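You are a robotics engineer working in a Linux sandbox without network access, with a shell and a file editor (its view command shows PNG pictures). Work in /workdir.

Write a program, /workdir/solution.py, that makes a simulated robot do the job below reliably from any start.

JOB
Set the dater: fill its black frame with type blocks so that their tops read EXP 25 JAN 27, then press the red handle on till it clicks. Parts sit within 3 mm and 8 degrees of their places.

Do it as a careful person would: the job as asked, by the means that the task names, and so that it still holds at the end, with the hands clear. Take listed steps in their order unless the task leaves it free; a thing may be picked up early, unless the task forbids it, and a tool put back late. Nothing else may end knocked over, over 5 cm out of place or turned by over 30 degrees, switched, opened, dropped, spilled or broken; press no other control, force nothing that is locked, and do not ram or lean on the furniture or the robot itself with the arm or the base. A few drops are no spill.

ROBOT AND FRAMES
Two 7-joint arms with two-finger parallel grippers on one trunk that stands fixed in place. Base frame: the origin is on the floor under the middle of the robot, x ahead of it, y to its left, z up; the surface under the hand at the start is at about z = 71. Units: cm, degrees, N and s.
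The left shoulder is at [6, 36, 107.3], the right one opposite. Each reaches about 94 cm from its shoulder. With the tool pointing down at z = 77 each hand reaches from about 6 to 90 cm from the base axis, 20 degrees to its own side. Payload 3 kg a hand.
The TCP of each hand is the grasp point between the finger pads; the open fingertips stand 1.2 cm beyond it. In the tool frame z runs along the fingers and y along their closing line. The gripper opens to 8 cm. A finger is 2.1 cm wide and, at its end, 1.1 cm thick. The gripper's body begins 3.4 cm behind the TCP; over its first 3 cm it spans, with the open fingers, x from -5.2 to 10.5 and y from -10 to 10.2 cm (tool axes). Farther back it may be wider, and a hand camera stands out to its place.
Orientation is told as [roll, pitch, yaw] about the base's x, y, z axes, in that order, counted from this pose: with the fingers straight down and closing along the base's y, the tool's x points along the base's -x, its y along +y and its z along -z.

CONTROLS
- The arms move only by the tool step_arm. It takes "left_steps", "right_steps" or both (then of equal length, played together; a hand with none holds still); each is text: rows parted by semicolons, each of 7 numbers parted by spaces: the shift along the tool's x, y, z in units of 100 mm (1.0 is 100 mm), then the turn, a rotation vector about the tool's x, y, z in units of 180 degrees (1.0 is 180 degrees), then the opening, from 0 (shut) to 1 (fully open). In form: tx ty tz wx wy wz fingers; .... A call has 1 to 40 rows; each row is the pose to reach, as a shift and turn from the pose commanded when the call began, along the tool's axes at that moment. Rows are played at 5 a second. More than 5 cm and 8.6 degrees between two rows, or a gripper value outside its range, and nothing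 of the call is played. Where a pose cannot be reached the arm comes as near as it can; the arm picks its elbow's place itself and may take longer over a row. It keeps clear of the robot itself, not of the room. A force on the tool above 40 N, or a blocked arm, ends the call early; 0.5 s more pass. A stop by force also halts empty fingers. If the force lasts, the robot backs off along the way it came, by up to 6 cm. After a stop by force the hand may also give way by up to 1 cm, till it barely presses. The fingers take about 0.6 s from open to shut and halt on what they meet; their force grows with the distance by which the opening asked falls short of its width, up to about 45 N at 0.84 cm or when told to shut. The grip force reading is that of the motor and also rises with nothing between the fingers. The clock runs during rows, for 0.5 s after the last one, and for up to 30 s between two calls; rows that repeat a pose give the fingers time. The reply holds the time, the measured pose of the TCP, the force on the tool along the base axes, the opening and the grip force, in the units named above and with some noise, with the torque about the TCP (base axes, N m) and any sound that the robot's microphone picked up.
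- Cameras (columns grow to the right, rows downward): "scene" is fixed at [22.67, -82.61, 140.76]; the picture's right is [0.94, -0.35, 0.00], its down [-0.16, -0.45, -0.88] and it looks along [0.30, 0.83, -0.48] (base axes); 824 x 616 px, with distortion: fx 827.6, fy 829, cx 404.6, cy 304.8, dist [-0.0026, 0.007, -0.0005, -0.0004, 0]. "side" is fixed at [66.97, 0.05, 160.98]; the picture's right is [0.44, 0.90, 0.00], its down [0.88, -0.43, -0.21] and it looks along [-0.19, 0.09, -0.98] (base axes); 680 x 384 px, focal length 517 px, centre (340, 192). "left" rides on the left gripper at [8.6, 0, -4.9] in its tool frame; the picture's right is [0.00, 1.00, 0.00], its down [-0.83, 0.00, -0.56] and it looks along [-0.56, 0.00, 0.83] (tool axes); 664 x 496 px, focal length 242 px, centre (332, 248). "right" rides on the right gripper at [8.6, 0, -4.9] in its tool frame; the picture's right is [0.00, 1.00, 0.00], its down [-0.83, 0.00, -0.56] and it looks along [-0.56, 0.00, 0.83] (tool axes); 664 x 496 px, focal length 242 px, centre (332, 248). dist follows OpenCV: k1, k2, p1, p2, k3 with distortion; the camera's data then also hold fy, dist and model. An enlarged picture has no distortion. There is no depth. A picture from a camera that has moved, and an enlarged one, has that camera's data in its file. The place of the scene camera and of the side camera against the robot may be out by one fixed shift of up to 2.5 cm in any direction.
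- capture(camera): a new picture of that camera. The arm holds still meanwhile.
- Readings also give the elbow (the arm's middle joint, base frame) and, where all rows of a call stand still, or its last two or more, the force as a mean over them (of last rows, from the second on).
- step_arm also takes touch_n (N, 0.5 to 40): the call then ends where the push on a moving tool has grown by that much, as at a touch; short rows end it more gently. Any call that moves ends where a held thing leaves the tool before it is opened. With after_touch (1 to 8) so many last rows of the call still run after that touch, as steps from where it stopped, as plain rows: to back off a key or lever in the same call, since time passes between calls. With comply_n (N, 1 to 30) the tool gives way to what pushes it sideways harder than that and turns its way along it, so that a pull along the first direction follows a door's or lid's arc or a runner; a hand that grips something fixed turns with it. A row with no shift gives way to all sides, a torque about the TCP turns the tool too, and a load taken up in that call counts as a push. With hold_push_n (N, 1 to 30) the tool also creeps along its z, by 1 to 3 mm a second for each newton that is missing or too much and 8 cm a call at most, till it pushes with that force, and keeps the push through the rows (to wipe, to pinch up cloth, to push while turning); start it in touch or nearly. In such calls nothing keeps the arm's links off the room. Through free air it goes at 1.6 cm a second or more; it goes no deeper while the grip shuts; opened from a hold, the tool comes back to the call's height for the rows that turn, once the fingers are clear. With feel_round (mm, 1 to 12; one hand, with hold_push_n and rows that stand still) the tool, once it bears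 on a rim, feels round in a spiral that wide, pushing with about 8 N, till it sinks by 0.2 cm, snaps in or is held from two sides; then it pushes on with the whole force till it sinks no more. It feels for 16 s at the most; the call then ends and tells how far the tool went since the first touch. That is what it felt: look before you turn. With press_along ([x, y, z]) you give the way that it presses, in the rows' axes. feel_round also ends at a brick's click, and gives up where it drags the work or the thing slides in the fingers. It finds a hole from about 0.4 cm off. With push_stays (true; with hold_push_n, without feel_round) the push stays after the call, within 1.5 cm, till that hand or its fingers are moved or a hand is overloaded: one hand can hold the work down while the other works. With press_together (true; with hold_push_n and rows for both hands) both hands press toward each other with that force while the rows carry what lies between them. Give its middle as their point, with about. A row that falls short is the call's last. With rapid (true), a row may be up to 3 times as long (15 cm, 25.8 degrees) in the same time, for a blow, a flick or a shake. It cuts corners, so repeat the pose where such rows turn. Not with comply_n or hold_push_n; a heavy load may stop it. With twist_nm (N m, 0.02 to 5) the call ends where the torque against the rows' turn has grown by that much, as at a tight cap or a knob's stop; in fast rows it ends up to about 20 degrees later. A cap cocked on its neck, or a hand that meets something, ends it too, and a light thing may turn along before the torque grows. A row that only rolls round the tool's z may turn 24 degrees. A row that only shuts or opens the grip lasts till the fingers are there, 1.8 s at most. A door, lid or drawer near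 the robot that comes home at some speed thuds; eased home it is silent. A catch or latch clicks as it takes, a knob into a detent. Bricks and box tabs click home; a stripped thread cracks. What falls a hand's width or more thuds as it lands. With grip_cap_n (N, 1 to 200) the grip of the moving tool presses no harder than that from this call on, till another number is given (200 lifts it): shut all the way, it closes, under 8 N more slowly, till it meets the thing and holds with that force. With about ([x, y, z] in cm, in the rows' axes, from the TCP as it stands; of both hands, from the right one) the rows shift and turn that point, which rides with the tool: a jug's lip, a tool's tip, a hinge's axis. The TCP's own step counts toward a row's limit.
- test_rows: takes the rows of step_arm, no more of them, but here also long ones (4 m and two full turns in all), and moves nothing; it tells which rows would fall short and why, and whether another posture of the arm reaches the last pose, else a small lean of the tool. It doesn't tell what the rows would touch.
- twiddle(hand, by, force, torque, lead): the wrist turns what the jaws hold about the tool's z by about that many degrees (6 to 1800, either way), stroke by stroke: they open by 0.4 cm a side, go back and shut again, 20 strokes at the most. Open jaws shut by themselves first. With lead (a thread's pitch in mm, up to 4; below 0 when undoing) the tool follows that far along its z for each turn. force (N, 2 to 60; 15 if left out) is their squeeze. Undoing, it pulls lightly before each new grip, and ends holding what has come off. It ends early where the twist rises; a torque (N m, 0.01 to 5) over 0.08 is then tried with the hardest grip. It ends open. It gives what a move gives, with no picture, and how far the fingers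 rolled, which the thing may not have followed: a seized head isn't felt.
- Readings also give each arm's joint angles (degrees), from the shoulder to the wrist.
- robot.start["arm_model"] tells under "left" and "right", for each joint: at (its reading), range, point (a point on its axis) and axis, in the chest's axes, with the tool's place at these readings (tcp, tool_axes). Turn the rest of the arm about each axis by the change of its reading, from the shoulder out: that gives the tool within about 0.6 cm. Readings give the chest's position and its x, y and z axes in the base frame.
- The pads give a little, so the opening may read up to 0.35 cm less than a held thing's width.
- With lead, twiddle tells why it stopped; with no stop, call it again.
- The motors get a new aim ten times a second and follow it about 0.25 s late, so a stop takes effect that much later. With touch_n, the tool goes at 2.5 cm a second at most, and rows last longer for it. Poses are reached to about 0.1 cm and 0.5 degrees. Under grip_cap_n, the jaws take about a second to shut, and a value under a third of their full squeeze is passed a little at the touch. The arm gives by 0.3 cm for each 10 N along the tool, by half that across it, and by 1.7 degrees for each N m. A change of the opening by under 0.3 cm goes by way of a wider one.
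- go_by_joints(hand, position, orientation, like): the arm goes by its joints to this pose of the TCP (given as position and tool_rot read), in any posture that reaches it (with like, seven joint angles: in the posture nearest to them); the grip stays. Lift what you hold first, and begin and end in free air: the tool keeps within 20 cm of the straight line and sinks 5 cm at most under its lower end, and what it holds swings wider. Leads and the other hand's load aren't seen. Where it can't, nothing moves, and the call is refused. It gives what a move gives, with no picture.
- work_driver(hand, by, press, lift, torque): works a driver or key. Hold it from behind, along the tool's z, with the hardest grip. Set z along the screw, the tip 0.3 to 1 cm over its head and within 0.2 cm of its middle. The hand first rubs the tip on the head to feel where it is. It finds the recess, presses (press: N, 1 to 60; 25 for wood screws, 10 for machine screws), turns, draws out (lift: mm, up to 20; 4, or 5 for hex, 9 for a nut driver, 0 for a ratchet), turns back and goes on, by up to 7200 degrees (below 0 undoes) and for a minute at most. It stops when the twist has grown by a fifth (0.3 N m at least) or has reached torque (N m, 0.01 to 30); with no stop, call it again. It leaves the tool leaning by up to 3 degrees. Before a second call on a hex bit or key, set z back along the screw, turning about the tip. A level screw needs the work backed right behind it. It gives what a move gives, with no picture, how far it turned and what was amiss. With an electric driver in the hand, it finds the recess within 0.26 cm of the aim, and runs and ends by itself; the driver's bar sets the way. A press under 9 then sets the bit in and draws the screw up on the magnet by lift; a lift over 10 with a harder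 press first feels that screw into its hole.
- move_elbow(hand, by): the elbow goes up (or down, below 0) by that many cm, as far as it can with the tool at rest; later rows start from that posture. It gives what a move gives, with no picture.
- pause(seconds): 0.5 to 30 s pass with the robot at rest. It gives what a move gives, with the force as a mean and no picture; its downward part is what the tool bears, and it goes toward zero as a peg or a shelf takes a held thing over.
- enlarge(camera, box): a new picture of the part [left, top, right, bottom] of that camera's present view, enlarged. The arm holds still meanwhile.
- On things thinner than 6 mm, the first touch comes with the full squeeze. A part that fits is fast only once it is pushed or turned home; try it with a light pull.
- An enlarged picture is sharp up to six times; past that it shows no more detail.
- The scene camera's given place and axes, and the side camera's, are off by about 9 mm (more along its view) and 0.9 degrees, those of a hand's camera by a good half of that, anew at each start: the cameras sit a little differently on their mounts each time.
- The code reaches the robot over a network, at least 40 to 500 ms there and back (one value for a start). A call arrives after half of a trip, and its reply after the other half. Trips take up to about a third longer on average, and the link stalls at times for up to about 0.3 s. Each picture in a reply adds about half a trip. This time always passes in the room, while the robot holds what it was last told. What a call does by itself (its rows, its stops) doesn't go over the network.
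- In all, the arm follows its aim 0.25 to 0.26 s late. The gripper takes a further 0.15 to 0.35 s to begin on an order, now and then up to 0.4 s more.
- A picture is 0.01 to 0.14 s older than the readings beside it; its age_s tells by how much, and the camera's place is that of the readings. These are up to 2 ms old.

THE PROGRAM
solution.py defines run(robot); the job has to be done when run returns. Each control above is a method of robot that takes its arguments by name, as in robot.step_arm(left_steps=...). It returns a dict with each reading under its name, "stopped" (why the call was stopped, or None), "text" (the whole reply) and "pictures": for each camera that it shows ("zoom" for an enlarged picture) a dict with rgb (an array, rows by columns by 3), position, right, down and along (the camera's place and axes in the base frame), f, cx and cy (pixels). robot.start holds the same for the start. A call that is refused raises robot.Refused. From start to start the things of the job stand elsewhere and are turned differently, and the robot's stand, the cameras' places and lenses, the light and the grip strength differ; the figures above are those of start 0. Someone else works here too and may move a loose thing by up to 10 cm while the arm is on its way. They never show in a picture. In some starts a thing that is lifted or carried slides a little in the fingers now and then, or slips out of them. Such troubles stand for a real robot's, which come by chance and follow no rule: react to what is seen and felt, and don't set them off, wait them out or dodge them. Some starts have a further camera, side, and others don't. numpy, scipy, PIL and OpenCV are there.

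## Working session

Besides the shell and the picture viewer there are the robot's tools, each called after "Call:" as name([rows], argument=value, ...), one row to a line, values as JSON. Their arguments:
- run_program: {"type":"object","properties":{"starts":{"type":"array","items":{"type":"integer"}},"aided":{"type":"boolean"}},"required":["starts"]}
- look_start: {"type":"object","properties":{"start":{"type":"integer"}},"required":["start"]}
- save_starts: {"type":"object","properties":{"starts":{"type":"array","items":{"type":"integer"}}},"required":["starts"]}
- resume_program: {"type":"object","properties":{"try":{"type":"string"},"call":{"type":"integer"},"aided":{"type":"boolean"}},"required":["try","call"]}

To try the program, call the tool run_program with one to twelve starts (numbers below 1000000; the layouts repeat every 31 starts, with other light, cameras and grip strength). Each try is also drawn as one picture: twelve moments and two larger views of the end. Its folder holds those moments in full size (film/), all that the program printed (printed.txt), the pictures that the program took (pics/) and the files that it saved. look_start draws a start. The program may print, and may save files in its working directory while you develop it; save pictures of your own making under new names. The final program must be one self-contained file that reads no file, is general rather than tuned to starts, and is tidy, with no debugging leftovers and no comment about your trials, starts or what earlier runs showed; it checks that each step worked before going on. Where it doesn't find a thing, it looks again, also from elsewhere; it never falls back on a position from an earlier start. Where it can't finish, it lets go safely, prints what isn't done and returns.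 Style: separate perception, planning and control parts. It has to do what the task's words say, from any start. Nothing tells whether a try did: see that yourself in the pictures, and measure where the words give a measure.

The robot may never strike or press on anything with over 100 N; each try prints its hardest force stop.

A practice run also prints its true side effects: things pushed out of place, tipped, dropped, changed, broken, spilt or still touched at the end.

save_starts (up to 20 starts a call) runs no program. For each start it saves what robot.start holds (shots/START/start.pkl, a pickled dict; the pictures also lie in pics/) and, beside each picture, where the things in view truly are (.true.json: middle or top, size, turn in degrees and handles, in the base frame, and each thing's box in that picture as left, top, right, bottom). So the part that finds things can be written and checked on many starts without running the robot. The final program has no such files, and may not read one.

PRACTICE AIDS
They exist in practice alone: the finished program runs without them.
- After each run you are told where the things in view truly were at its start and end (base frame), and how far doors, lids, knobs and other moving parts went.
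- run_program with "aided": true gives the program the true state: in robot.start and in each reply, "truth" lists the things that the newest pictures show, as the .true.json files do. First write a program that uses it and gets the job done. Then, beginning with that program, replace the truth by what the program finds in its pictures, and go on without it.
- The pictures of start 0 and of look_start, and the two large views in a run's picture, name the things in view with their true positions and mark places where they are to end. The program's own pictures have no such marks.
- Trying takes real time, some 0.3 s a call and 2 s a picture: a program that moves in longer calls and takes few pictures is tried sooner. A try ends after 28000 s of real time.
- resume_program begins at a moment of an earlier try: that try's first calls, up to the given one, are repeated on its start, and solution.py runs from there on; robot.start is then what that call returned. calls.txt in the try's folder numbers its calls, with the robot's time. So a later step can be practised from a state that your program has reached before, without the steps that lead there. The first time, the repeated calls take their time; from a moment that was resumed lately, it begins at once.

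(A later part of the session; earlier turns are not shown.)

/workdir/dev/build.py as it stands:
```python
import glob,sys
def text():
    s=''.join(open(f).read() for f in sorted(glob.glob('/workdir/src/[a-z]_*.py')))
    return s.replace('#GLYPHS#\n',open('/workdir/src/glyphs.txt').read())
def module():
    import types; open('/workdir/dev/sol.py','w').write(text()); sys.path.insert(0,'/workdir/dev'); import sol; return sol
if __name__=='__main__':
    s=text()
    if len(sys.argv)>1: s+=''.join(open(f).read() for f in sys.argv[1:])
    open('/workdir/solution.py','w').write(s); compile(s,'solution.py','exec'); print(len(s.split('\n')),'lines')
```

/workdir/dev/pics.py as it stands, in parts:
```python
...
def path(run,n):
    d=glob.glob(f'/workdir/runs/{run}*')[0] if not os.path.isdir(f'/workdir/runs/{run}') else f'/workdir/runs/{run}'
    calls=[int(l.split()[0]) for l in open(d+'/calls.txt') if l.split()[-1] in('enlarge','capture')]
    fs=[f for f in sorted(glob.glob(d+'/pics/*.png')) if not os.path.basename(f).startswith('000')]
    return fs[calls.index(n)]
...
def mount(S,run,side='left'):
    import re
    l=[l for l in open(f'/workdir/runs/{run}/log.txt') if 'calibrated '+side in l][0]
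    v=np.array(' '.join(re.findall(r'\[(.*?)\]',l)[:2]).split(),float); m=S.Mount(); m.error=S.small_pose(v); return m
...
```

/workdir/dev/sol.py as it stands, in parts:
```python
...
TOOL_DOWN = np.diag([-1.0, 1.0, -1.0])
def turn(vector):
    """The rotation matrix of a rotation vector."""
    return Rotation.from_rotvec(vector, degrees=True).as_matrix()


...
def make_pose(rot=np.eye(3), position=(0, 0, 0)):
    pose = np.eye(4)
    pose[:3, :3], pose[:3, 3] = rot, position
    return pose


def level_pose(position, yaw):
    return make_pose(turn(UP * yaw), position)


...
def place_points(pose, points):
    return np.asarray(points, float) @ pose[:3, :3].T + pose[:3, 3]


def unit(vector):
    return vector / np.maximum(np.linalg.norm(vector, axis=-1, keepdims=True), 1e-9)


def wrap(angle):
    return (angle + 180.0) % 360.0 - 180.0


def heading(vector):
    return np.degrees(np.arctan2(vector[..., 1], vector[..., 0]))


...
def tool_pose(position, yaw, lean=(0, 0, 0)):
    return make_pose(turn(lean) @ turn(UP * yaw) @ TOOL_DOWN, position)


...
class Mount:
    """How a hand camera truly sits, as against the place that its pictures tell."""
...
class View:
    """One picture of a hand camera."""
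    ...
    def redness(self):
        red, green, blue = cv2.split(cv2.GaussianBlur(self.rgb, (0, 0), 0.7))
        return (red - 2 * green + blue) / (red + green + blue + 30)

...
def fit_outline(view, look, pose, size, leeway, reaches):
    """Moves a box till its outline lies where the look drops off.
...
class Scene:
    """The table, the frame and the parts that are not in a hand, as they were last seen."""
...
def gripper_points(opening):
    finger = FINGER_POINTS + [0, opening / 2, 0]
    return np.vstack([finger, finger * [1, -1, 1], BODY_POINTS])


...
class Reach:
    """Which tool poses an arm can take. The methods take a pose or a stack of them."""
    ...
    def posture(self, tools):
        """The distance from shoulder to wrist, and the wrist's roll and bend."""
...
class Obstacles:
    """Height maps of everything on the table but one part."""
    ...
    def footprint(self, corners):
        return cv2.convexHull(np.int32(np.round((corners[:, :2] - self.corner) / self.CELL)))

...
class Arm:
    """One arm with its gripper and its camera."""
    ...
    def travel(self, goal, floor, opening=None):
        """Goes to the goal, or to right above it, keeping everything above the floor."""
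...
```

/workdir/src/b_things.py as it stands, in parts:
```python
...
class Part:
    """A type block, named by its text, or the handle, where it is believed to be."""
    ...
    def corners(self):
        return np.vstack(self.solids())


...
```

```bash
cd /workdir && grep -n "not free" -B7 -A7 runs/022_start37/log.txt runs/022_start40/log.txt | cut -c15-215; grep -n "met something" -B4 runs/022_start34/log.txt | cut -c1-170 | head -24; grep -c . runs/022_start48/calls.txt; grep "enlarge\|capture" runs/022_start48/calls.txt | sed -n 22,36p | tr '\n' ';'
```

```text
37/log.txt-82- 634.4   glance#318 5 seen [60.49 23.31 74.17 | -26.0 t89.8] res 43 err[-0.06  0.06 -0.03] yaw-174.4 tilt 90
37/log.txt-83- 666.4   plan STOPOVER cost 20.7 fitter open 3.4 tool [60.67 23.22 75.20 | -26.0 l29.8] grasp [ 1.02  0.   -0.2 ] goal [71.50 8.00 73.98 | -160.0 t0.0]
37/log.txt-84- 674.0   glance#332 5 seen [60.53 23.33 74.18 | -25.6 t89.1] res 58 err[-0.02  0.08 -0.05] yaw-161.7 tilt 90
37/log.txt-85- 684.1   grip 5 gap 2.13 at [60.74 23.13 75.21 | -25.1 l29.1]
37/log.txt-86- 695.5   hold#343 moved [-0.07 -0.08  0.08] [ 0.1 -0.2 -0.1] [71.34 8.09 80.51 | -159.9 t0.2]  err[-0.06  0.09  0.01] yaw0.1 tilt 1
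37/log.txt-87- 703.6    #347 {'touch_n': 4.0} [70.59, 7.51, 75.32] [1.0, 0.3, 1.0] 2.13 ['stopped in row 19 (left hand): the force on the tool changed by as much as was asked; the commanded pose now l'
37/log.txt-88- 705.7    #349 {'touch_n': 4.0} [70.62, 7.55, 75.28] [-0.2, -0.2, 0.5] 2.13 ['stopped in row 3 (left hand): the force on the tool changed by as much as was asked; the commanded pose now l
37/log.txt:89: 705.7 !! Setback the place on the table is not free in put_down
37/log.txt-90- 713.3   hold#354 moved [ 0.06 -0.01 -0.04] [ 0.1  0.1 -0. ] [79.05 17.05 80.54 | -120.0 t0.5]  err[-0.03  0.05  0.04] yaw-0.0 tilt 1
37/log.txt-91- 724.1    #360 {'touch_n': 4.0} [78.59, 16.05, 73.89] [-0.1, 0.5, 1.0] 2.13 ['stopped in row 4 (left hand): the force on the tool changed by as much as was asked; the commanded pose now l
37/log.txt-92- 734.0   glance#366 5 seen [78.97 16.89 73.98 | -120.1 t0.0] res 51 err[-0.03  0.09 -0.02] yaw-0.1 tilt 0
37/log.txt-93- 734.0   plan final cost 1.4 fitter open 3.4 tool [78.82 16.64 73.78 | 59.9 l0.0] grasp [ 0.3 -0.  -0.2] goal [63.16 22.33 74.57 | -135.0 t0.0]
37/log.txt-94- 741.5   glance#370 5 seen [78.96 16.88 73.98 | -119.9 t0.0] res 46 err[-0.04  0.08 -0.02] yaw0.1 tilt 0
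37/log.txt-95- 752.3   grip 5 gap 2.16 at [78.75 16.73 73.82 | 59.9 l0.2]
37/log.txt-96- 762.3   hold#381 moved [ 0.    0.1  -0.01] [-0.4 -0.3  0.1] [63.17 22.45 78.05 | -135.2 t0.4]  err[-0.03  0.06 -0.05] yaw-0.2 tilt 0

40/log.txt-50- 279.8    TEST right hand would fall short: row 18, 19, 20, 21, 22, 23, 24, 25 (row 18: joint 7 at its end (1 is at the shoulder); short by 0.2 cm and 62.0 degrees; another posture of the
40/log.txt-51- 279.8   plan STOPOVER cost 28.0 HELPER open 3.4 tool [51.81 5.13 73.82 | 79.3 l29.8] grasp [-1.02  0.   -0.2 ] goal [64.00 -8.50 73.96 | -20.0 t0.0]
40/log.txt-52- 287.3   glance#179 5 seen [51.65 4.80 72.83 | -101.1 t89.9] res 48 err[-0.06  0.07 -0.08] yaw155.4 tilt 90
40/log.txt-53- 296.6   grip 5 gap 2.07 at [51.62 4.98 73.85 | 79.0 l30.0]
40/log.txt-54- 305.9   hold#190 moved [-0.1   0.01  0.05] [-0.1  0.3  0.1] [64.01 -8.56 80.52 | -20.2 t0.4]  err[0.02 0.05 0.02] yaw-0.2 tilt 1
40/log.txt-55- 312.5    #194 {'touch_n': 4.0} [63.12, -8.13, 75.43] [0.4, -0.1, 1.5] 2.07 ['stopped in row 19 (right hand): the force on the tool changed by as much as was asked; the commanded pose now
40/log.txt-56- 313.9    #196 {'touch_n': 4.0} [63.12, -8.23, 75.38] [0.9, -0.1, 1.2] 2.07 ['stopped in row 3 (right hand): the force on the tool changed by as much as was asked; the commanded pose now 
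40/log.txt:57: 313.9 !! Setback the place on the table is not free in put_down
40/log.txt-58- 318.9    #200 {} [62.96, -7.03, 82.7] [-0.7, 0.1, -0.1] 0.0 ['stopped in row 8 (right hand): the held thing left the tool; the commanded pose is now the measured one']
40/log.txt-59- 318.9 !! Dropped the part slipped out of the fingers in play
40/log.txt-60- 318.9    TRUE [([63.7, -0.5, 71.7], -92.0, 90)]
40/log.txt-61- 318.9 !! search 5 near [63.12 -8.23 75.38]
40/log.txt-62- 344.5    found#216 ['[62.97 0.78 71.66 | -61.5 t90.0]']
40/log.txt-63- 349.5   glance#219 5 seen [62.94 0.84 71.66 | -61.7 t90.0] res 38 err[-0.05  0.02 -0.04] yaw-64.1 tilt 90
40/log.txt-64- 371.2   plan STOPOVER cost 22.9 fitter open 0.0 tool [63.52 -0.41 73.56 | 15.0 l0.0] grasp [ 1.9  -0.08 -1.37] goal [59.94 -4.36 71.66 | -61.7 t90.0]
42- 227.5   glance#162 2 MISSED [69.32 4.36 71.68 | 111.2 t90.0] res 43 err[-0.03  0.06 -0.02] yaw15.0 tilt 90
43- 231.8   glance#166 2 seen [69.28 4.37 71.68 | 111.0 t90.0] res 33 err[-0.06  0.07 -0.02] yaw-38.5 tilt 90
44- 239.3    #170 {'touch_n': 4.0} [68.96, 5.63, 74.03] [0.3, -0.3, -0.5] 0.0 ['stopped in row 19 (left hand): the force on the tool changed by as much as was asked; the 
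45- 240.6    #172 {'touch_n': 4.0} [69.03, 5.6, 74.0] [-0.5, -0.5, 0.5] 0.0 ['stopped in row 3 (left hand): the force on the tool changed by as much as was asked; the com
46: 240.6 !! Setback the fingers met something on their way down in reach_for
--
65- 394.7   glance#261 2 MISSED [68.55 -2.62 71.68 | 112.4 t90.0] res 36 err[-0.02  0.07 -0.02] yaw174.2 tilt 90
66- 403.3   glance#267 2 seen [68.58 -2.64 71.68 | 112.4 t90.0] res 36 err[ 0.    0.05 -0.02] yaw-173.9 tilt 90
67- 415.8    #273 {'touch_n': 4.0} [68.17, -1.62, 73.67] [1.0, 0.8, 0.7] 2.78 ['stopped in row 20 (left hand): the force on the tool changed by as much as was asked; the 
68- 416.9    #275 {'touch_n': 4.0} [68.13, -1.66, 73.68] [0.2, 0.2, 0.3] 2.77 ['stopped in row 2 (left hand): the force on the tool changed by as much as was asked; the c
69: 416.9 !! Setback the fingers met something on their way down in reach_for
--
72- 475.2   glance#298 2 MISSED [68.60 -2.63 71.68 | 112.4 t90.0] res 36 err[ 0.02  0.06 -0.02] yaw177.7 tilt 90
73- 484.2   glance#304 2 seen [68.56 -2.64 71.68 | 112.5 t90.0] res 36 err[-0.01  0.05 -0.02] yaw-151.6 tilt 90
74- 496.9    #310 {'touch_n': 4.0} [68.39, -2.26, 73.63] [0.3, -0.8, -0.4] 2.77 ['stopped in row 21 (left hand): the force on the tool changed by as much as was asked; th
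75- 498.1    #312 {'touch_n': 4.0} [68.43, -2.27, 73.63] [0.8, -0.1, 1.0] 2.77 ['stopped in row 3 (left hand): the force on the tool changed by as much as was asked; the 
76: 498.1 !! Setback the fingers met something on their way down in reach_for
--
81- 613.9   plan STOPOVER cost 41.6 HELPER open 2.8 tool [68.14 -1.64 72.81 | 112.4 l10.0] grasp [ 1.12  0.   -1.1 ] goal [71.50 -8.50 71.68 | 20.0 t90.0]
82- 622.3   glance#367 2 seen [68.56 -2.66 71.68 | 112.4 t90.0] res 36 err[-0.01  0.03 -0.02] yaw15.8 tilt 90
83- 629.4    #371 {'touch_n': 4.0} [68.29, -1.52, 73.62] [-0.6, -0.1, 1.0] 2.82 ['stopped in row 21 (right hand): the force on the tool changed by as much as was asked; t
84- 630.7    #373 {'touch_n': 4.0} [68.27, -1.55, 73.6] [0.6, -0.4, 0.8] 2.82 ['stopped in row 3 (right hand): the force on the tool changed by as much as was asked; the 
85: 630.7 !! Setback the fingers met something on their way down in reach_for
--
339
47 60.7 s enlarge;57 75.5 s capture;61 79.4 s enlarge;64 84.6 s enlarge;67 89.7 s enlarge;72 100.6 s enlarge;75 106.2 s enlarge;78 110.6 s enlarge;81 115.7 s enlarge;86 125.5 s enlarge;91 132.7 s enlarge;94 138.0 s enlarge;97 141.6 s enlarge;100 146.5 s enlarge;103 152.8 s enlarge;
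```

```bash
cd /workdir && cat > dev/t_scene.py <<'EOF'
import sys,pickle,time,glob; sys.path.insert(0,'/workdir/dev'); import build; S=build.module(); import numpy as np, cv2
np.set_printoptions(precision=1,suppress=True)
L=S.Reach(np.array([6,36,107.3]),-45); R=S.Reach(np.array([6,-36,107.3]),45)
def load(f):
    d=pickle.load(open(f,'rb')); sc=S.Scene(); sc.table,sc.frame,sc.bare=d['table'],d['frame'],d['bare']; sc.parts=[S.Part(*p) for p in d['parts']]
    return sc,sc.parts[d['part']],d['pocket']
def draw(sc,part,tools=(),k=8):
    ob=S.Obstacles(sc,part); im=np.full(ob.clutter.shape+(3,),230,np.uint8); im[ob.clutter]=(120,120,120); im[ob.heights>sc.table+.1]=(60,60,200); im[ob.heights>sc.table+4]=(0,200,255)
    cv2.fillConvexPoly(im,ob.footprint(S.place_points(part.pose,part.corners())),(0,160,0))
    for T in tools:
        p=S.place_points(T,S.gripper_points(3.4))
        for q in p: cv2.circle(im,tuple(int(v) for v in (q[:2]-ob.corner)/ob.CELL),2,(255,0,0) if q[2]<sc.table+3 else (255,200,100),-1)
    return im[::-1][100:750,100:750]
if __name__=='__main__':
    cv2.imwrite('/workdir/dev/t2.png',np.hstack([cv2.resize(draw(*load(f)[:2]),(520,520),interpolation=cv2.INTER_AREA) for f in sys.argv[1:]]))
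EOF
ls runs/022_start{34,37,40,43}/*.pkl | tr '\n' ' '; python3 dev/t_scene.py runs/022_start34/scene6.pkl runs/022_start40/scene1.pkl runs/022_start43/scene4.pkl && python3 dev/pics.py 022_start48 57 61 64 67 022_start34 267 022_start37 343 022_start40 190 022_start31 $(grep "capture" runs/022_start31/calls.txt | awk '$2>105{print $1; exit}')
```

```text
runs/022_start34/scene1.pkl runs/022_start34/scene10.pkl runs/022_start34/scene11.pkl runs/022_start34/scene12.pkl runs/022_start34/scene13.pkl runs/022_start34/scene2.pkl runs/022_start34/scene3.pkl runs/022_start34/scene4.pkl runs/022_start34/scene5.pkl runs/022_start34/scene6.pkl runs/022_start34/scene7.pkl runs/022_start34/scene8.pkl runs/022_start34/scene9.pkl runs/022_start37/scene1.pkl runs/022_start37/scene2.pkl runs/022_start37/scene3.pkl runs/022_start37/scene4.pkl runs/022_start37/scene5.pkl runs/022_start40/scene1.pkl runs/022_start40/scene2.pkl runs/022_start40/scene3.pkl runs/022_start40/scene4.pkl runs/022_start40/scene5.pkl runs/022_start40/scene6.pkl runs/022_start40/scene7.pkl runs/022_start43/scene1.pkl runs/022_start43/scene10.pkl runs/022_start43/scene11.pkl runs/022_start43/scene12.pkl runs/022_start43/scene2.pkl runs/022_start43/scene3.pkl runs/022_start43/scene4.pkl runs/022_start43/scene5.pkl runs/022_start43/scene6.pkl runs/022_start43/scene7.pkl runs/022_start43/scene8.pkl runs/022_start43/scene9.pkl 
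```

View /workdir/dev/t1.png

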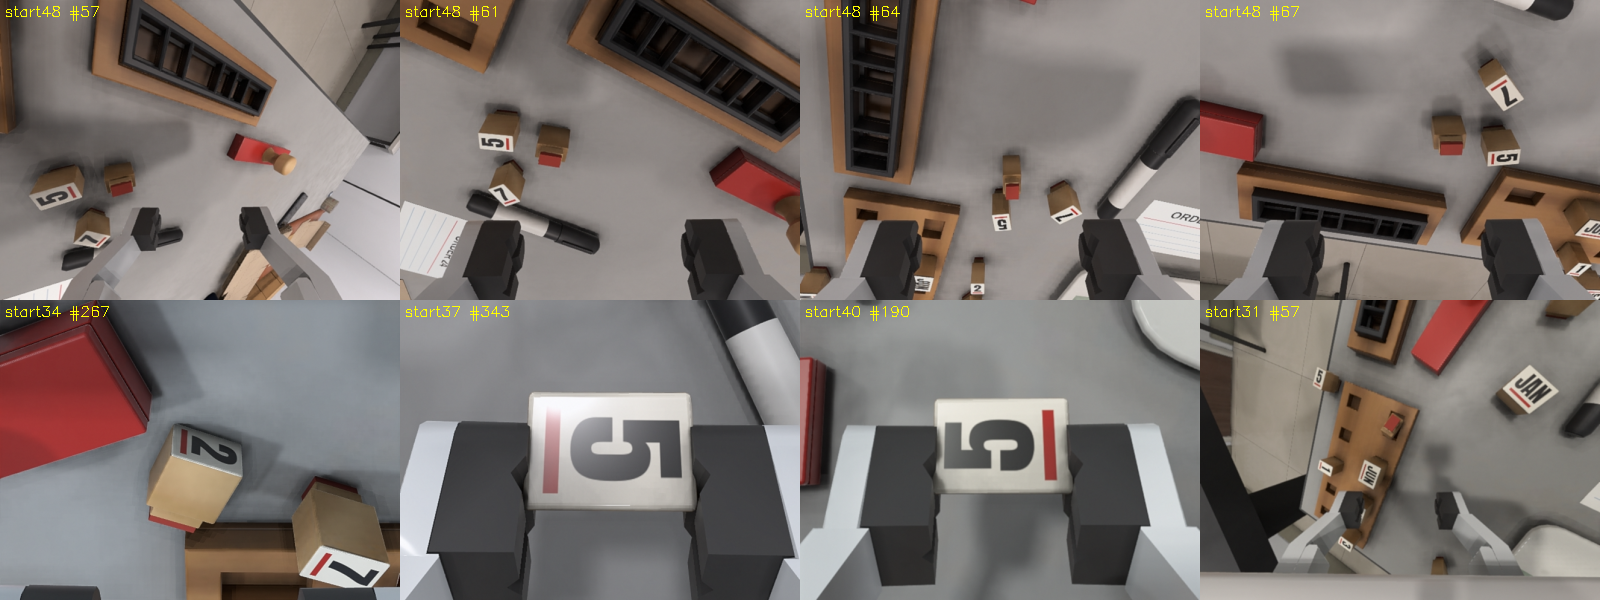

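View /workdir/dev/t2.png

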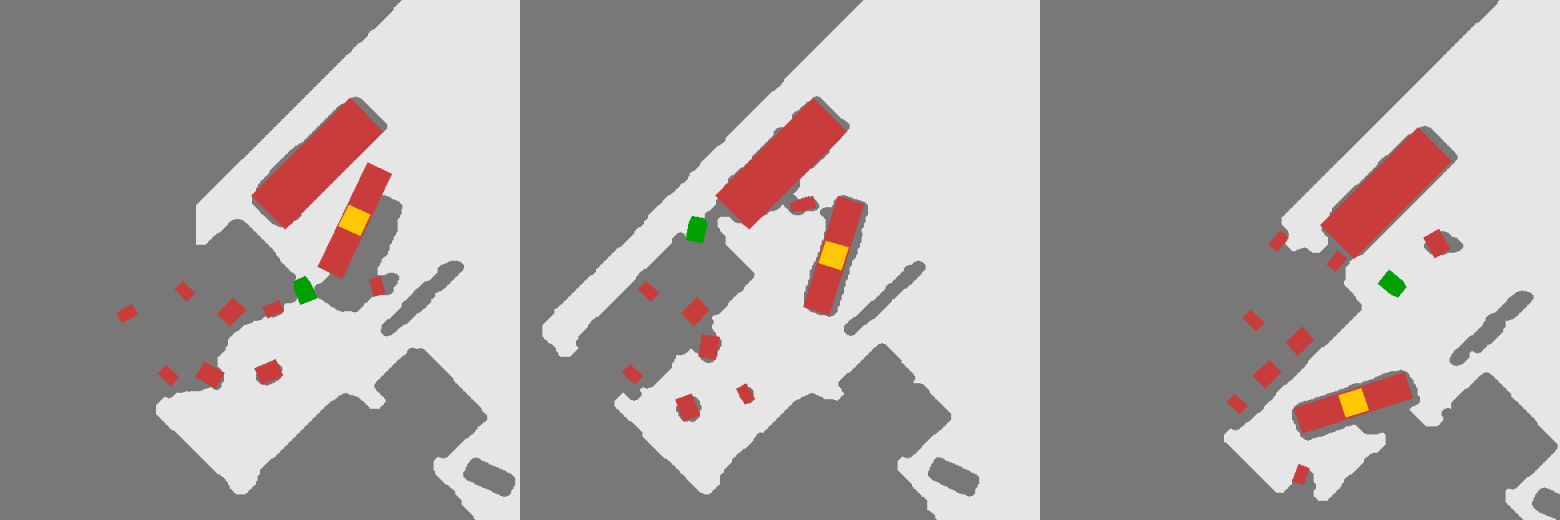

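```bash
cd /workdir && cat > /tmp/w.py <<'EOF'
import sys; sys.path.insert(0,'/workdir/dev'); import build; S=build.module(); import numpy as np, pics, re, glob
np.set_printoptions(precision=1,suppress=True)
for run,n,sh,tcp in (('022_start37',343,36,(70.6,7.5,75.3)),('022_start40',190,-36,(63.1,-8.2,75.4)),('022_start37',354,36,(78.6,16.05,73.9)),('022_start37',252,36,None)):
    p=pics.load(run,n); f=[x for x in sorted(glob.glob(f'runs/{run}/pics/*.json'))]
    v=S.View(p,S.Mount()); print(run,n,'camera',v.told[:3,3],'right',v.told[:3,0])
for goal,yaw,x,sh,tcp in (((71.5,8,74),-160,1,36,(70.6,7.5,75.3)),((64,-8.5,74),-20,-1,-36,(63.1,-8.2,75.4)),((79,17,74),-120,1,36,(78.6,16.05,73.9)),((79,39.5,74),-100,1,36,(79,38.5,73.8)),((76,17,74),80,1,36,(76.2,18,73.8))):
    T=S.level_pose(tcp,yaw)@S.make_pose(S.turn((0,60*x,0))@S.TOOL_DOWN); ax=T[:3,2]; s=np.array([6,sh,107.3])
    w=T[:3,3]-20.7*ax; l=w-s; ac=S.unit(l-(l@ax)*ax); print(goal,'wrist',w-8.8*ac,'bend',S.Reach(s,0).posture(T)[2].round())
EOF
python3 /tmp/w.py
cat > /tmp/r.py <<'EOF'
import sys; sys.path.insert(0,'/workdir/dev'); import build; S=build.module(); import numpy as np, pics, cv2
np.set_printoptions(precision=2,suppress=True)
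from scipy.optimize import minimize
P=S.level_pose((62.3,6.3,73.95),-151)
for yaw in (151,-151):
  for n in (61,64,67,72):
    v=S.View(pics.load('022_start48',n),pics.mount(S,'022_start48')); look=4*v.redness()
    out=[]
    for size in ((1.0,1.6,.3),(0.9,1.5,.3),(0.8,1.4,.2)):
        T,a=S.fit_outline(v,look,S.level_pose((62.3,6.3,73.95),yaw),size,np.array((3,3,1,.05,.05,20)),(.4,.2,.1)); out.append('%s %.0f %.2f'%(T[:3,3],S.heading(T[:3,0]),a))
    print(yaw,n,out)
EOF
python3 /tmp/r.py
```

```text
022_start37 343 camera [70.5  7.8 90.2] right [ 0.3 -0.9  0. ]
022_start40 190 camera [63.1 -8.3 90.4] right [-0.3 -0.9 -0. ]
022_start37 354 camera [78.5 16.2 90.2] right [ 0.9 -0.5  0. ]
022_start37 252 camera [79.  38.5 90.2] right [ 1.  -0.2 -0. ]
(71.5, 8, 74) wrist [50.9  9.7 86. ] bend 11.0
(64, -8.5, 74) wrist [ 43.8 -10.5  86.7] bend 7.0
(79, 17, 74) wrist [62.8  5.8 86.2] bend 62.0
(79, 39.5, 74) wrist [67.8 23.6 86.3] bend 62.0
(76, 17, 74) wrist [70.9 35.6 86.8] bend 72.0
151 61 ['[63.43  5.62 72.57] 151 1.00', '[62.5   6.12 73.61] 151 1.00', '[61.63  6.59 74.6 ] 151 0.80']
151 64 ['[61.66  5.27 73.  ] 149 1.00', '[62.2   6.38 74.01] 148 1.00', '[62.96  7.93 75.39] 147 0.97']
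151 67 ['[60.97  6.65 72.61] 153 1.00', '[61.91  6.39 73.64] 152 1.00', '[62.85  6.13 74.69] 152 0.80']
151 72 ['[62.67  7.03 72.84] 151 1.00', '[62.01  6.05 74.48] 151 0.86', '[61.75  5.66 74.97] 154 1.00']
-151 61 ['[64.68  4.96 71.2 ] -155 0.50', '[63.57  5.54 72.41] -156 0.48', '[62.54  6.1  73.51] -159 0.55']
-151 64 ['[61.64  5.23 72.95] 149 1.00', '[62.41  6.76 74.4 ] 151 0.95', '[63.    7.9  75.37] 152 0.90']
-151 67 ['[60.62  6.72 72.25] 170 0.55', '[62.99  6.06 74.83] 157 0.79', '[61.79  6.41 73.55] -160 0.55']
-151 72 ['[62.72  7.11 72.7 ] 152 0.98', '[62.27  6.44 73.78] 153 1.00', '[61.75  5.66 74.98] 154 0.97']
```

```bash
cd /workdir && cat > dev/x_lean.py <<'EOF'

import pickle
def run(robot):
    arm, other = Arm(robot, 'left'), Arm(robot, 'right'); other.travel(other.parking, 91); rng = np.random.default_rng(0); out = []
    last = {}
    old = arm.read
    def read(r): last.update(r); old(r)
    arm.read = read
    for i in range(110):
        p = np.array([rng.uniform(55, 85), rng.uniform(-8, 40), 86.0]); swing = rng.choice([60, 60, 55, -35, 35, -60]); yaw = rng.uniform(-180, 180)
        T = level_pose(p, yaw) @ make_pose(turn((0, swing, 0)) @ TOOL_DOWN)
        if i < 2: T = level_pose(((70.6, 7.5, 84), (78.6, 16, 84))[i], (-160, -120)[i]) @ make_pose(turn((0, 60, 0)) @ TOOL_DOWN)
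        s, roll, bend = arm.reach.posture(T)
        if s > 71.5: continue
        try:
            arm.travel(tool_pose((62, 15, 92), rng.uniform(-150, 60)), 80)
        except Setback:
            robot.go_by_joints(hand='left', position=[55, 24, 100], orientation=[0, 0, 0], like=robot.start['left_joint angles']); read(robot.pause(seconds=0.5)); arm.aim = arm.pose; out.append('stuck'); continue
        try: arm.travel(T, 80); ok = True
        except Setback: ok = False
        out.append(dict(T=T, ok=ok, q=last['left_joint angles'], elbow=last['left_elbow'], pose=arm.pose, swing=swing, yaw=yaw))
    pickle.dump((out, robot.start['arm_model']), open('lean.pkl', 'wb'))
EOF
python3 dev/build.py dev/x_lean.py
```

```text
1955 lines
```

Call:
run_program(starts=[0], aided=true)

```text
start 0: the program ran to its end; ended at 1007 s after 504 calls; force stops 0; side effects: none; picture: runs/023_start0/film.png
truly, at the start (base frame, cm): exp type block middle [54.8, -1.1, 72.9], turned -135.0 degrees; two type block middle [62.5, -5.2, 72.5], turned -114.0 degrees; five type block middle [57.2, 15.6, 72.5], turned -51.0 degrees; jan type block middle [74.8, 5.1, 72.5], turned -69.0 degrees; two type block middle [61.8, -11.3, 72.5], turned -4.0 degrees; seven type block middle [79.4, 10.1, 72.5], turned -134.0 degrees; dater handle middle [74.9, 15.1, 73.8], turned -151.0 degrees; kitchen scale tare button middle [65.0, -17.6, 72.9], slid to -0.0 (shut 0.0, open 0.2); kitchen scale middle [75.0, -19.8, 71.9], turned -135.0 degrees; one type block middle [53.0, 5.7, 72.9], turned -135.0 degrees; dater frame middle [69.6, 21.6, 72.8], turned -135.0 degrees; jun type block middle [58.9, 3.1, 72.9], turned -135.0 degrees; three type block middle [51.1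, -4.8, 72.9], turned -135.0 degrees; order card middle [83.8, -8.1, 71.0], turned -47.0 degrees; ink pad middle [86.6, -37.1, 71.8], turned -135.0 degrees; card offcut middle [91.2, -17.7, 71.0], turned -115.0 degrees
truly, at the end (base frame, cm): exp type block middle [54.8, -1.1, 72.9], turned -135.0 degrees; two type block middle [62.5, -5.2, 72.5], turned -114.0 degrees; five type block middle [57.2, 15.6, 72.5], turned -51.0 degrees; jan type block middle [74.8, 5.1, 72.5], turned -69.0 degrees; two type block middle [61.8, -11.3, 72.5], turned -4.0 degrees; seven type block middle [79.4, 10.1, 72.5], turned -134.0 degrees; dater handle middle [74.9, 15.1, 73.8], turned -151.0 degrees; dater frame middle [69.6, 21.6, 72.8], turned -135.0 degrees; marker cap middle [85.6, 7.8, 72.0], turned 134.0 degrees; black marker pen middle [82.0, 4.5, 71.9], turned 135.0 degrees; jun type block middle [58.9, 3.1, 72.9], turned -135.0 degrees; one type block middle [53.0, 5.7, 72.9], turned -135.0 degrees; order card middle [83.8, -8.1, 71.0], turned -47.0 degrees; three type block middle [51.1, -4.8, 72.9], turned -135.0 degrees; top cabinet drawer middle [78.0, 5.5, 50.3], slid to 0.0 (shut 0.0, open 45.5); right front corner flap tab middle [115.4, 18.5, 74.0], turned to 0.0 degrees (shut 0.0, open 60.0)
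truly, parts that move: kitchen scale tare button slides from 0 (shut) to 2 (open) mm: -0 at the start, -0 to -0 on the way, -0 at the end; top cabinet drawer slides from 0 (shut) to 455 (open) mm: 0 at the start, 0 to 0 on the way, 0 at the end; right front corner flap tab turns from 0 (shut) to 60 (open) degrees: 0 at the start, 0 to 0 on the way, 0 at the end; right front corner flap turns from 0 (shut) to 90 (open) degrees: 0 at the start, 0 to 0 on the way, 0 at the end; right front corner flap turns from 0 (shut) to 90 (open) degrees: 0 at the start, 0 to 0 on the way, 0 at the end; right side wall front tab turns from 0 (shut) to 60 (open) degrees: -0 at the start, -0 to -0 on the way, -0 at the end; right front corner flap turns from 0 (shut) to 90 (open) degrees: 0 at the start, 0 to 0 on the way, 0 at the end
```

```bash
cd /workdir && cat > dev/t_lean.py <<'EOF'
import sys,pickle; sys.path.insert(0,'/workdir/dev'); import build; S=build.module(); import numpy as np
np.set_printoptions(precision=0,suppress=True,linewidth=200)
out,M=pickle.load(open('/workdir/runs/023_start0/lean.pkl','rb')); m=M['left']; sh=np.array([6,36,107.3]); L=S.Reach(sh,-45)
def fk(q):
    T=np.eye(4); P=[]
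    for p,a,at,v in zip(m['point'],m['axis'],m['at'],q):
        P.append(S.place_points(T,p)+[0,0,107.29]); r=S.turn(np.array(a)*(v-at)); T=T@S.make_pose(r,np.array(p)-r@p)
    return np.array(P)
if __name__=='__main__':
  print(m['range'],sum(o=='stuck' for o in out),len(out))
  rows=[]
  for o in out:
    if o=='stuck': continue
    T=o['T']; P=fk(o['q']); s,roll,bend=L.posture(T); outw=S.unit((T[:3,3]-sh)*[1,1,0]); rel=S.wrap(S.heading(T[:3,2])-S.heading(outw))
    e=P[3]-sh; n=S.unit(np.cross(S.UP,P[5]-sh)); 
    rows.append((abs(o['swing'])>40,rel,'%s sw%4d rel%5.0f dist%4.0f | model s%3.0f roll%5.0f bend%4.0f | q %s W-tcp z %5.1f elbow off %5.1f'%('ok ' if o['ok'] else 'NO ',o['swing'],rel,np.linalg.norm((T[:3,3]-sh)[:2]),s,roll,bend,np.array(o['q']),P[5][2]-o['pose'][2,3],e@n)))
  for r in sorted(rows):
    if r[0] or r[2].startswith('NO'): print(r[2])
EOF
python3 dev/t_lean.py
```

```text
[[-164.0, 164.0], [-99.0, 99.0], [-164.0, 164.0], [6.0, 174.0], [-164.0, 164.0], [-33.0, 179.0], [-209.0, 119.0]] 0 82
ok  sw -60 rel -161 dist  54 | model s 67 roll -113 bend 124 | q [   4.   54.  -10.   71.   19.  115. -172.] W-tcp z  18.0 elbow off  -2.0
ok  sw -60 rel -158 dist  58 | model s 71 roll -110 bend 134 | q [   8.   66.    7.   50.   11.  122. -161.] W-tcp z  17.5 elbow off   0.8
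ok  sw  55 rel -148 dist  58 | model s 67 roll   79 bend 118 | q [ 23.  64. -41.  64.  48. 120.   8.] W-tcp z  19.0 elbow off  -6.8
ok  sw  60 rel -120 dist  57 | model s 61 roll  101 bend  96 | q [ 25.  55. -42.  86.  62. 112.  20.] W-tcp z  17.5 elbow off  -9.6
ok  sw -60 rel  -97 dist  71 | model s 67 roll  -63 bend  87 | q [  10.   59.    5.   66.   51.   86. -129.] W-tcp z  15.1 elbow off   0.8
ok  sw  60 rel  -88 dist  73 | model s 67 roll  122 bend  77 | q [ 29.  62. -21.  65.  75.  90.  52.] W-tcp z  15.1 elbow off  -3.6
ok  sw  60 rel  -87 dist  77 | model s 70 roll  123 bend  83 | q [  4.  70. -28.  52.  84.  93.  57.] W-tcp z  14.5 elbow off  -3.5
ok  sw  60 rel  -84 dist  63 | model s 56 roll  121 bend  60 | q [ 15.  47. -36.  99.  83.  90.  37.] W-tcp z  16.4 elbow off  -9.0
ok  sw  60 rel  -83 dist  64 | model s 56 roll  122 bend  59 | q [ -8.  41. -11.  99.  70.  77.  41.] W-tcp z  16.1 elbow off  -2.6
ok  sw  60 rel  -83 dist  75 | model s 67 roll  125 bend  73 | q [12. 60. -0. 66. 63. 77. 56.] W-tcp z  14.6 elbow off  -0.0
ok  sw  55 rel  -67 dist  54 | model s 42 roll  129 bend  30 | q [ 20.  27. -37. 129.  89.  68.  34.] W-tcp z  17.9 elbow off  -7.5
ok  sw -60 rel  -60 dist  73 | model s 58 roll  -45 bend  36 | q [  10.   46.  -19.   93.   92.   63. -129.] W-tcp z  15.3 elbow off  -4.5
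ok  sw  55 rel  -56 dist  75 | model s 60 roll  141 bend  35 | q [ 53.  53. -34.  88.  99.  65.  58.] W-tcp z  15.7 elbow off  -8.0
ok  sw  60 rel  -49 dist  72 | model s 55 roll  140 bend  20 | q [ 15.  44. -26. 101. 106.  58.  49.] W-tcp z  15.3 elbow off  -6.6
ok  sw  60 rel  -44 dist  78 | model s 60 roll  145 bend  21 | q [ 31.  51. -24.  87. 106.  53.  57.] W-tcp z  14.5 elbow off  -5.6
ok  sw  60 rel  -38 dist  63 | model s 45 roll  144 bend  -2 | q [  5.  28.   6. 121. 113.  39.  32.] W-tcp z  16.9 elbow off   1.2
ok  sw  60 rel  -23 dist  79 | model s 60 roll  166 bend  -4 | q [-16.  81.  75.  81.  68. -20.  37.] W-tcp z  16.4 elbow off  15.5
ok  sw -60 rel  -20 dist  55 | model s 36 roll  -24 bend -33 | q [  -1.   17.   -5.  137.  145.   38. -162.] W-tcp z  17.6 elbow off  -0.7
ok  sw  60 rel  -19 dist  69 | model s 50 roll  167 bend -20 | q [ 16.  34.   0. 108. 140.  27.  26.] W-tcp z  17.1 elbow off   0.1
ok  sw  60 rel  -17 dist  50 | model s 32 roll  156 bend -41 | q [ 11.  12.  -6. 146. 152.  41.  13.] W-tcp z  17.8 elbow off  -0.7
ok  sw  55 rel  -16 dist  71 | model s 52 roll -176 bend -16 | q [   9.   47.    8.  112.  -33.  -33. -171.] W-tcp z   4.8 elbow off   2.5
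ok  sw -60 rel  -15 dist  61 | model s 43 roll   -9 bend -33 | q [  37.   28.  -30.  126.  150.   37. -149.] W-tcp z  17.0 elbow off  -6.4
ok  sw  60 rel  -11 dist  76 | model s 56 roll -173 bend -19 | q [ -15.   54.   18.  103.  -17.  -33. -188.] W-tcp z   2.8 elbow off   5.7
NO  sw  60 rel  -10 dist  67 | model s 48 roll -173 bend -31 | q [  28.   26.   10.  120.   82.    3. -187.] W-tcp z  17.2 elbow off   1.9
ok  sw  60 rel    0 dist  86 | model s 66 roll -133 bend  -7 | q [  32.   68.  -15.   71.  -20.  -19. -149.] W-tcp z   3.8 elbow off  -3.3
NO  sw  60 rel    4 dist  54 | model s 37 roll -109 bend -50 | q [  18.   20.    7.  140.   44.  -17. -117.] W-tcp z  12.7 elbow off   1.2
ok  sw  60 rel    6 dist  77 | model s 58 roll -114 bend -20 | q [  49.   58.  -30.  100.   -6.  -32. -148.] W-tcp z   3.9 elbow off  -9.4
ok  sw -60 rel   15 dist  81 | model s 61 roll   90 bend -10 | q [ 35.  61. -16.  86.  37. -24.  -9.] W-tcp z   2.9 elbow off  -4.4
ok  sw  60 rel   23 dist  67 | model s 48 roll  -70 bend -18 | q [  84.   69.  -62.  124.   -6.  -30. -107.] W-tcp z   8.0 elbow off -22.8
ok  sw  60 rel   34 dist  69 | model s 50 roll  -60 bend  -2 | q [ 81.  72. -67. 118. -16. -15. -89.] W-tcp z  10.5 elbow off -22.6
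ok  sw -60 rel   34 dist  78 | model s 59 roll  117 bend   8 | q [ 58.  79. -58.  92.  42.  -2.  36.] W-tcp z   4.2 elbow off -16.8
ok  sw -60 rel   44 dist  68 | model s 51 roll  127 bend  10 | q [ 73.  77. -63. 115.  40.  -0.  49.] W-tcp z   5.3 elbow off -22.4
ok  sw  60 rel   44 dist  71 | model s 53 roll  -51 bend  12 | q [ 38.  41. -10. 103. -99.  38. -41.] W-tcp z  16.1 elbow off  -2.5
ok  sw  60 rel   52 dist  68 | model s 52 roll  -48 bend  20 | q [ 82.  63. -63. 113. -33.  12. -68.] W-tcp z  13.1 elbow off -19.6
ok  sw -60 rel   58 dist  70 | model s 55 roll  135 bend  31 | q [ 96.  78. -68. 106.  15.  20.  80.] W-tcp z   8.9 elbow off -21.1
ok  sw  55 rel   59 dist  64 | model s 49 roll  -47 bend  26 | q [ 83.  62. -64. 120. -10.  15. -84.] W-tcp z  12.5 elbow off -20.8
ok  sw -60 rel   59 dist  68 | model s 53 roll  136 bend  30 | q [ 99.  79. -68. 112.  19.  19.  78.] W-tcp z   8.7 elbow off -22.4
ok  sw -60 rel   64 dist  68 | model s 55 roll  138 bend  37 | q [ 90.  82. -70. 107.  22.  27.  78.] W-tcp z   8.8 elbow off -21.8
ok  sw  60 rel   66 dist  57 | model s 45 roll  -37 bend  33 | q [ 78.  54. -64. 128. -34.  25. -59.] W-tcp z  14.3 elbow off -20.0
ok  sw  55 rel   67 dist  63 | model s 50 roll  -42 bend  36 | q [ 40.  33.  -8. 113. -74.  52. -44.] W-tcp z  16.9 elbow off  -1.9
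ok  sw  60 rel   69 dist  83 | model s 70 roll  -43 bend  65 | q [ 46.  72. -27.  51. -41.  59. -74.] W-tcp z  12.5 elbow off  -3.2
ok  sw  60 rel   70 dist  59 | model s 48 roll  -36 bend  39 | q [ 57.  42. -48. 120. -51.  39. -48.] W-tcp z  15.5 elbow off -13.0
ok  sw  60 rel   75 dist  75 | model s 65 roll  -37 bend  61 | q [ 30.  58.  -4.  73. -64.  67. -55.] W-tcp z  14.7 elbow off  -0.9
ok  sw  60 rel   78 dist  54 | model s 45 roll  -31 bend  46 | q [ 72.  38. -49. 126. -46.  46. -45.] W-tcp z  15.7 elbow off -12.7
ok  sw  55 rel   79 dist  71 | model s 61 roll  -37 bend  59 | q [ 50.  55. -40.  89. -30.  52. -66.] W-tcp z  14.9 elbow off  -9.6
ok  sw  55 rel   88 dist  63 | model s 56 roll  -30 bend  63 | q [ 51.  47. -39. 102. -32.  56. -56.] W-tcp z  15.9 elbow off -10.1
ok  sw  60 rel   95 dist  67 | model s 63 roll  -27 bend  77 | q [ 68.  60. -44.  85. -20.  68. -61.] W-tcp z  14.1 elbow off -10.5
ok  sw  60 rel  105 dist  64 | model s 64 roll  -22 bend  87 | q [ 47.  52. -14.  80. -40.  85. -46.] W-tcp z  15.8 elbow off  -3.1
ok  sw -60 rel  108 dist  52 | model s 53 roll  163 bend  79 | q [ 76.  59. -61. 113.  -1.  66. 119.] W-tcp z  14.0 elbow off -18.5
ok  sw  55 rel  131 dist  62 | model s 68 roll   -4 bend 111 | q [ 35.  58. -14.  65. -22. 101. -37.] W-tcp z  17.6 elbow off  -2.3
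ok  sw  60 rel  135 dist  62 | model s 70 roll   -2 bend 120 | q [ 23.  64. -15.  56. -21. 110. -37.] W-tcp z  16.5 elbow off  -2.1
ok  sw  55 rel  140 dist  53 | model s 61 roll    5 bend 104 | q [ 29.  44. -20.  92. -14.  93. -30.] W-tcp z  18.1 elbow off  -4.6
ok  sw  60 rel  152 dist  52 | model s 63 roll   15 bend 116 | q [ 46.  55. -38.  84.   3. 104. -32.] W-tcp z  16.8 elbow off  -8.5
ok  sw -60 rel  158 dist  56 | model s 68 roll -160 bend 128 | q [  19.   59.  -12.   62.   -8.  116. -200.] W-tcp z  17.5 elbow off  -2.0
```

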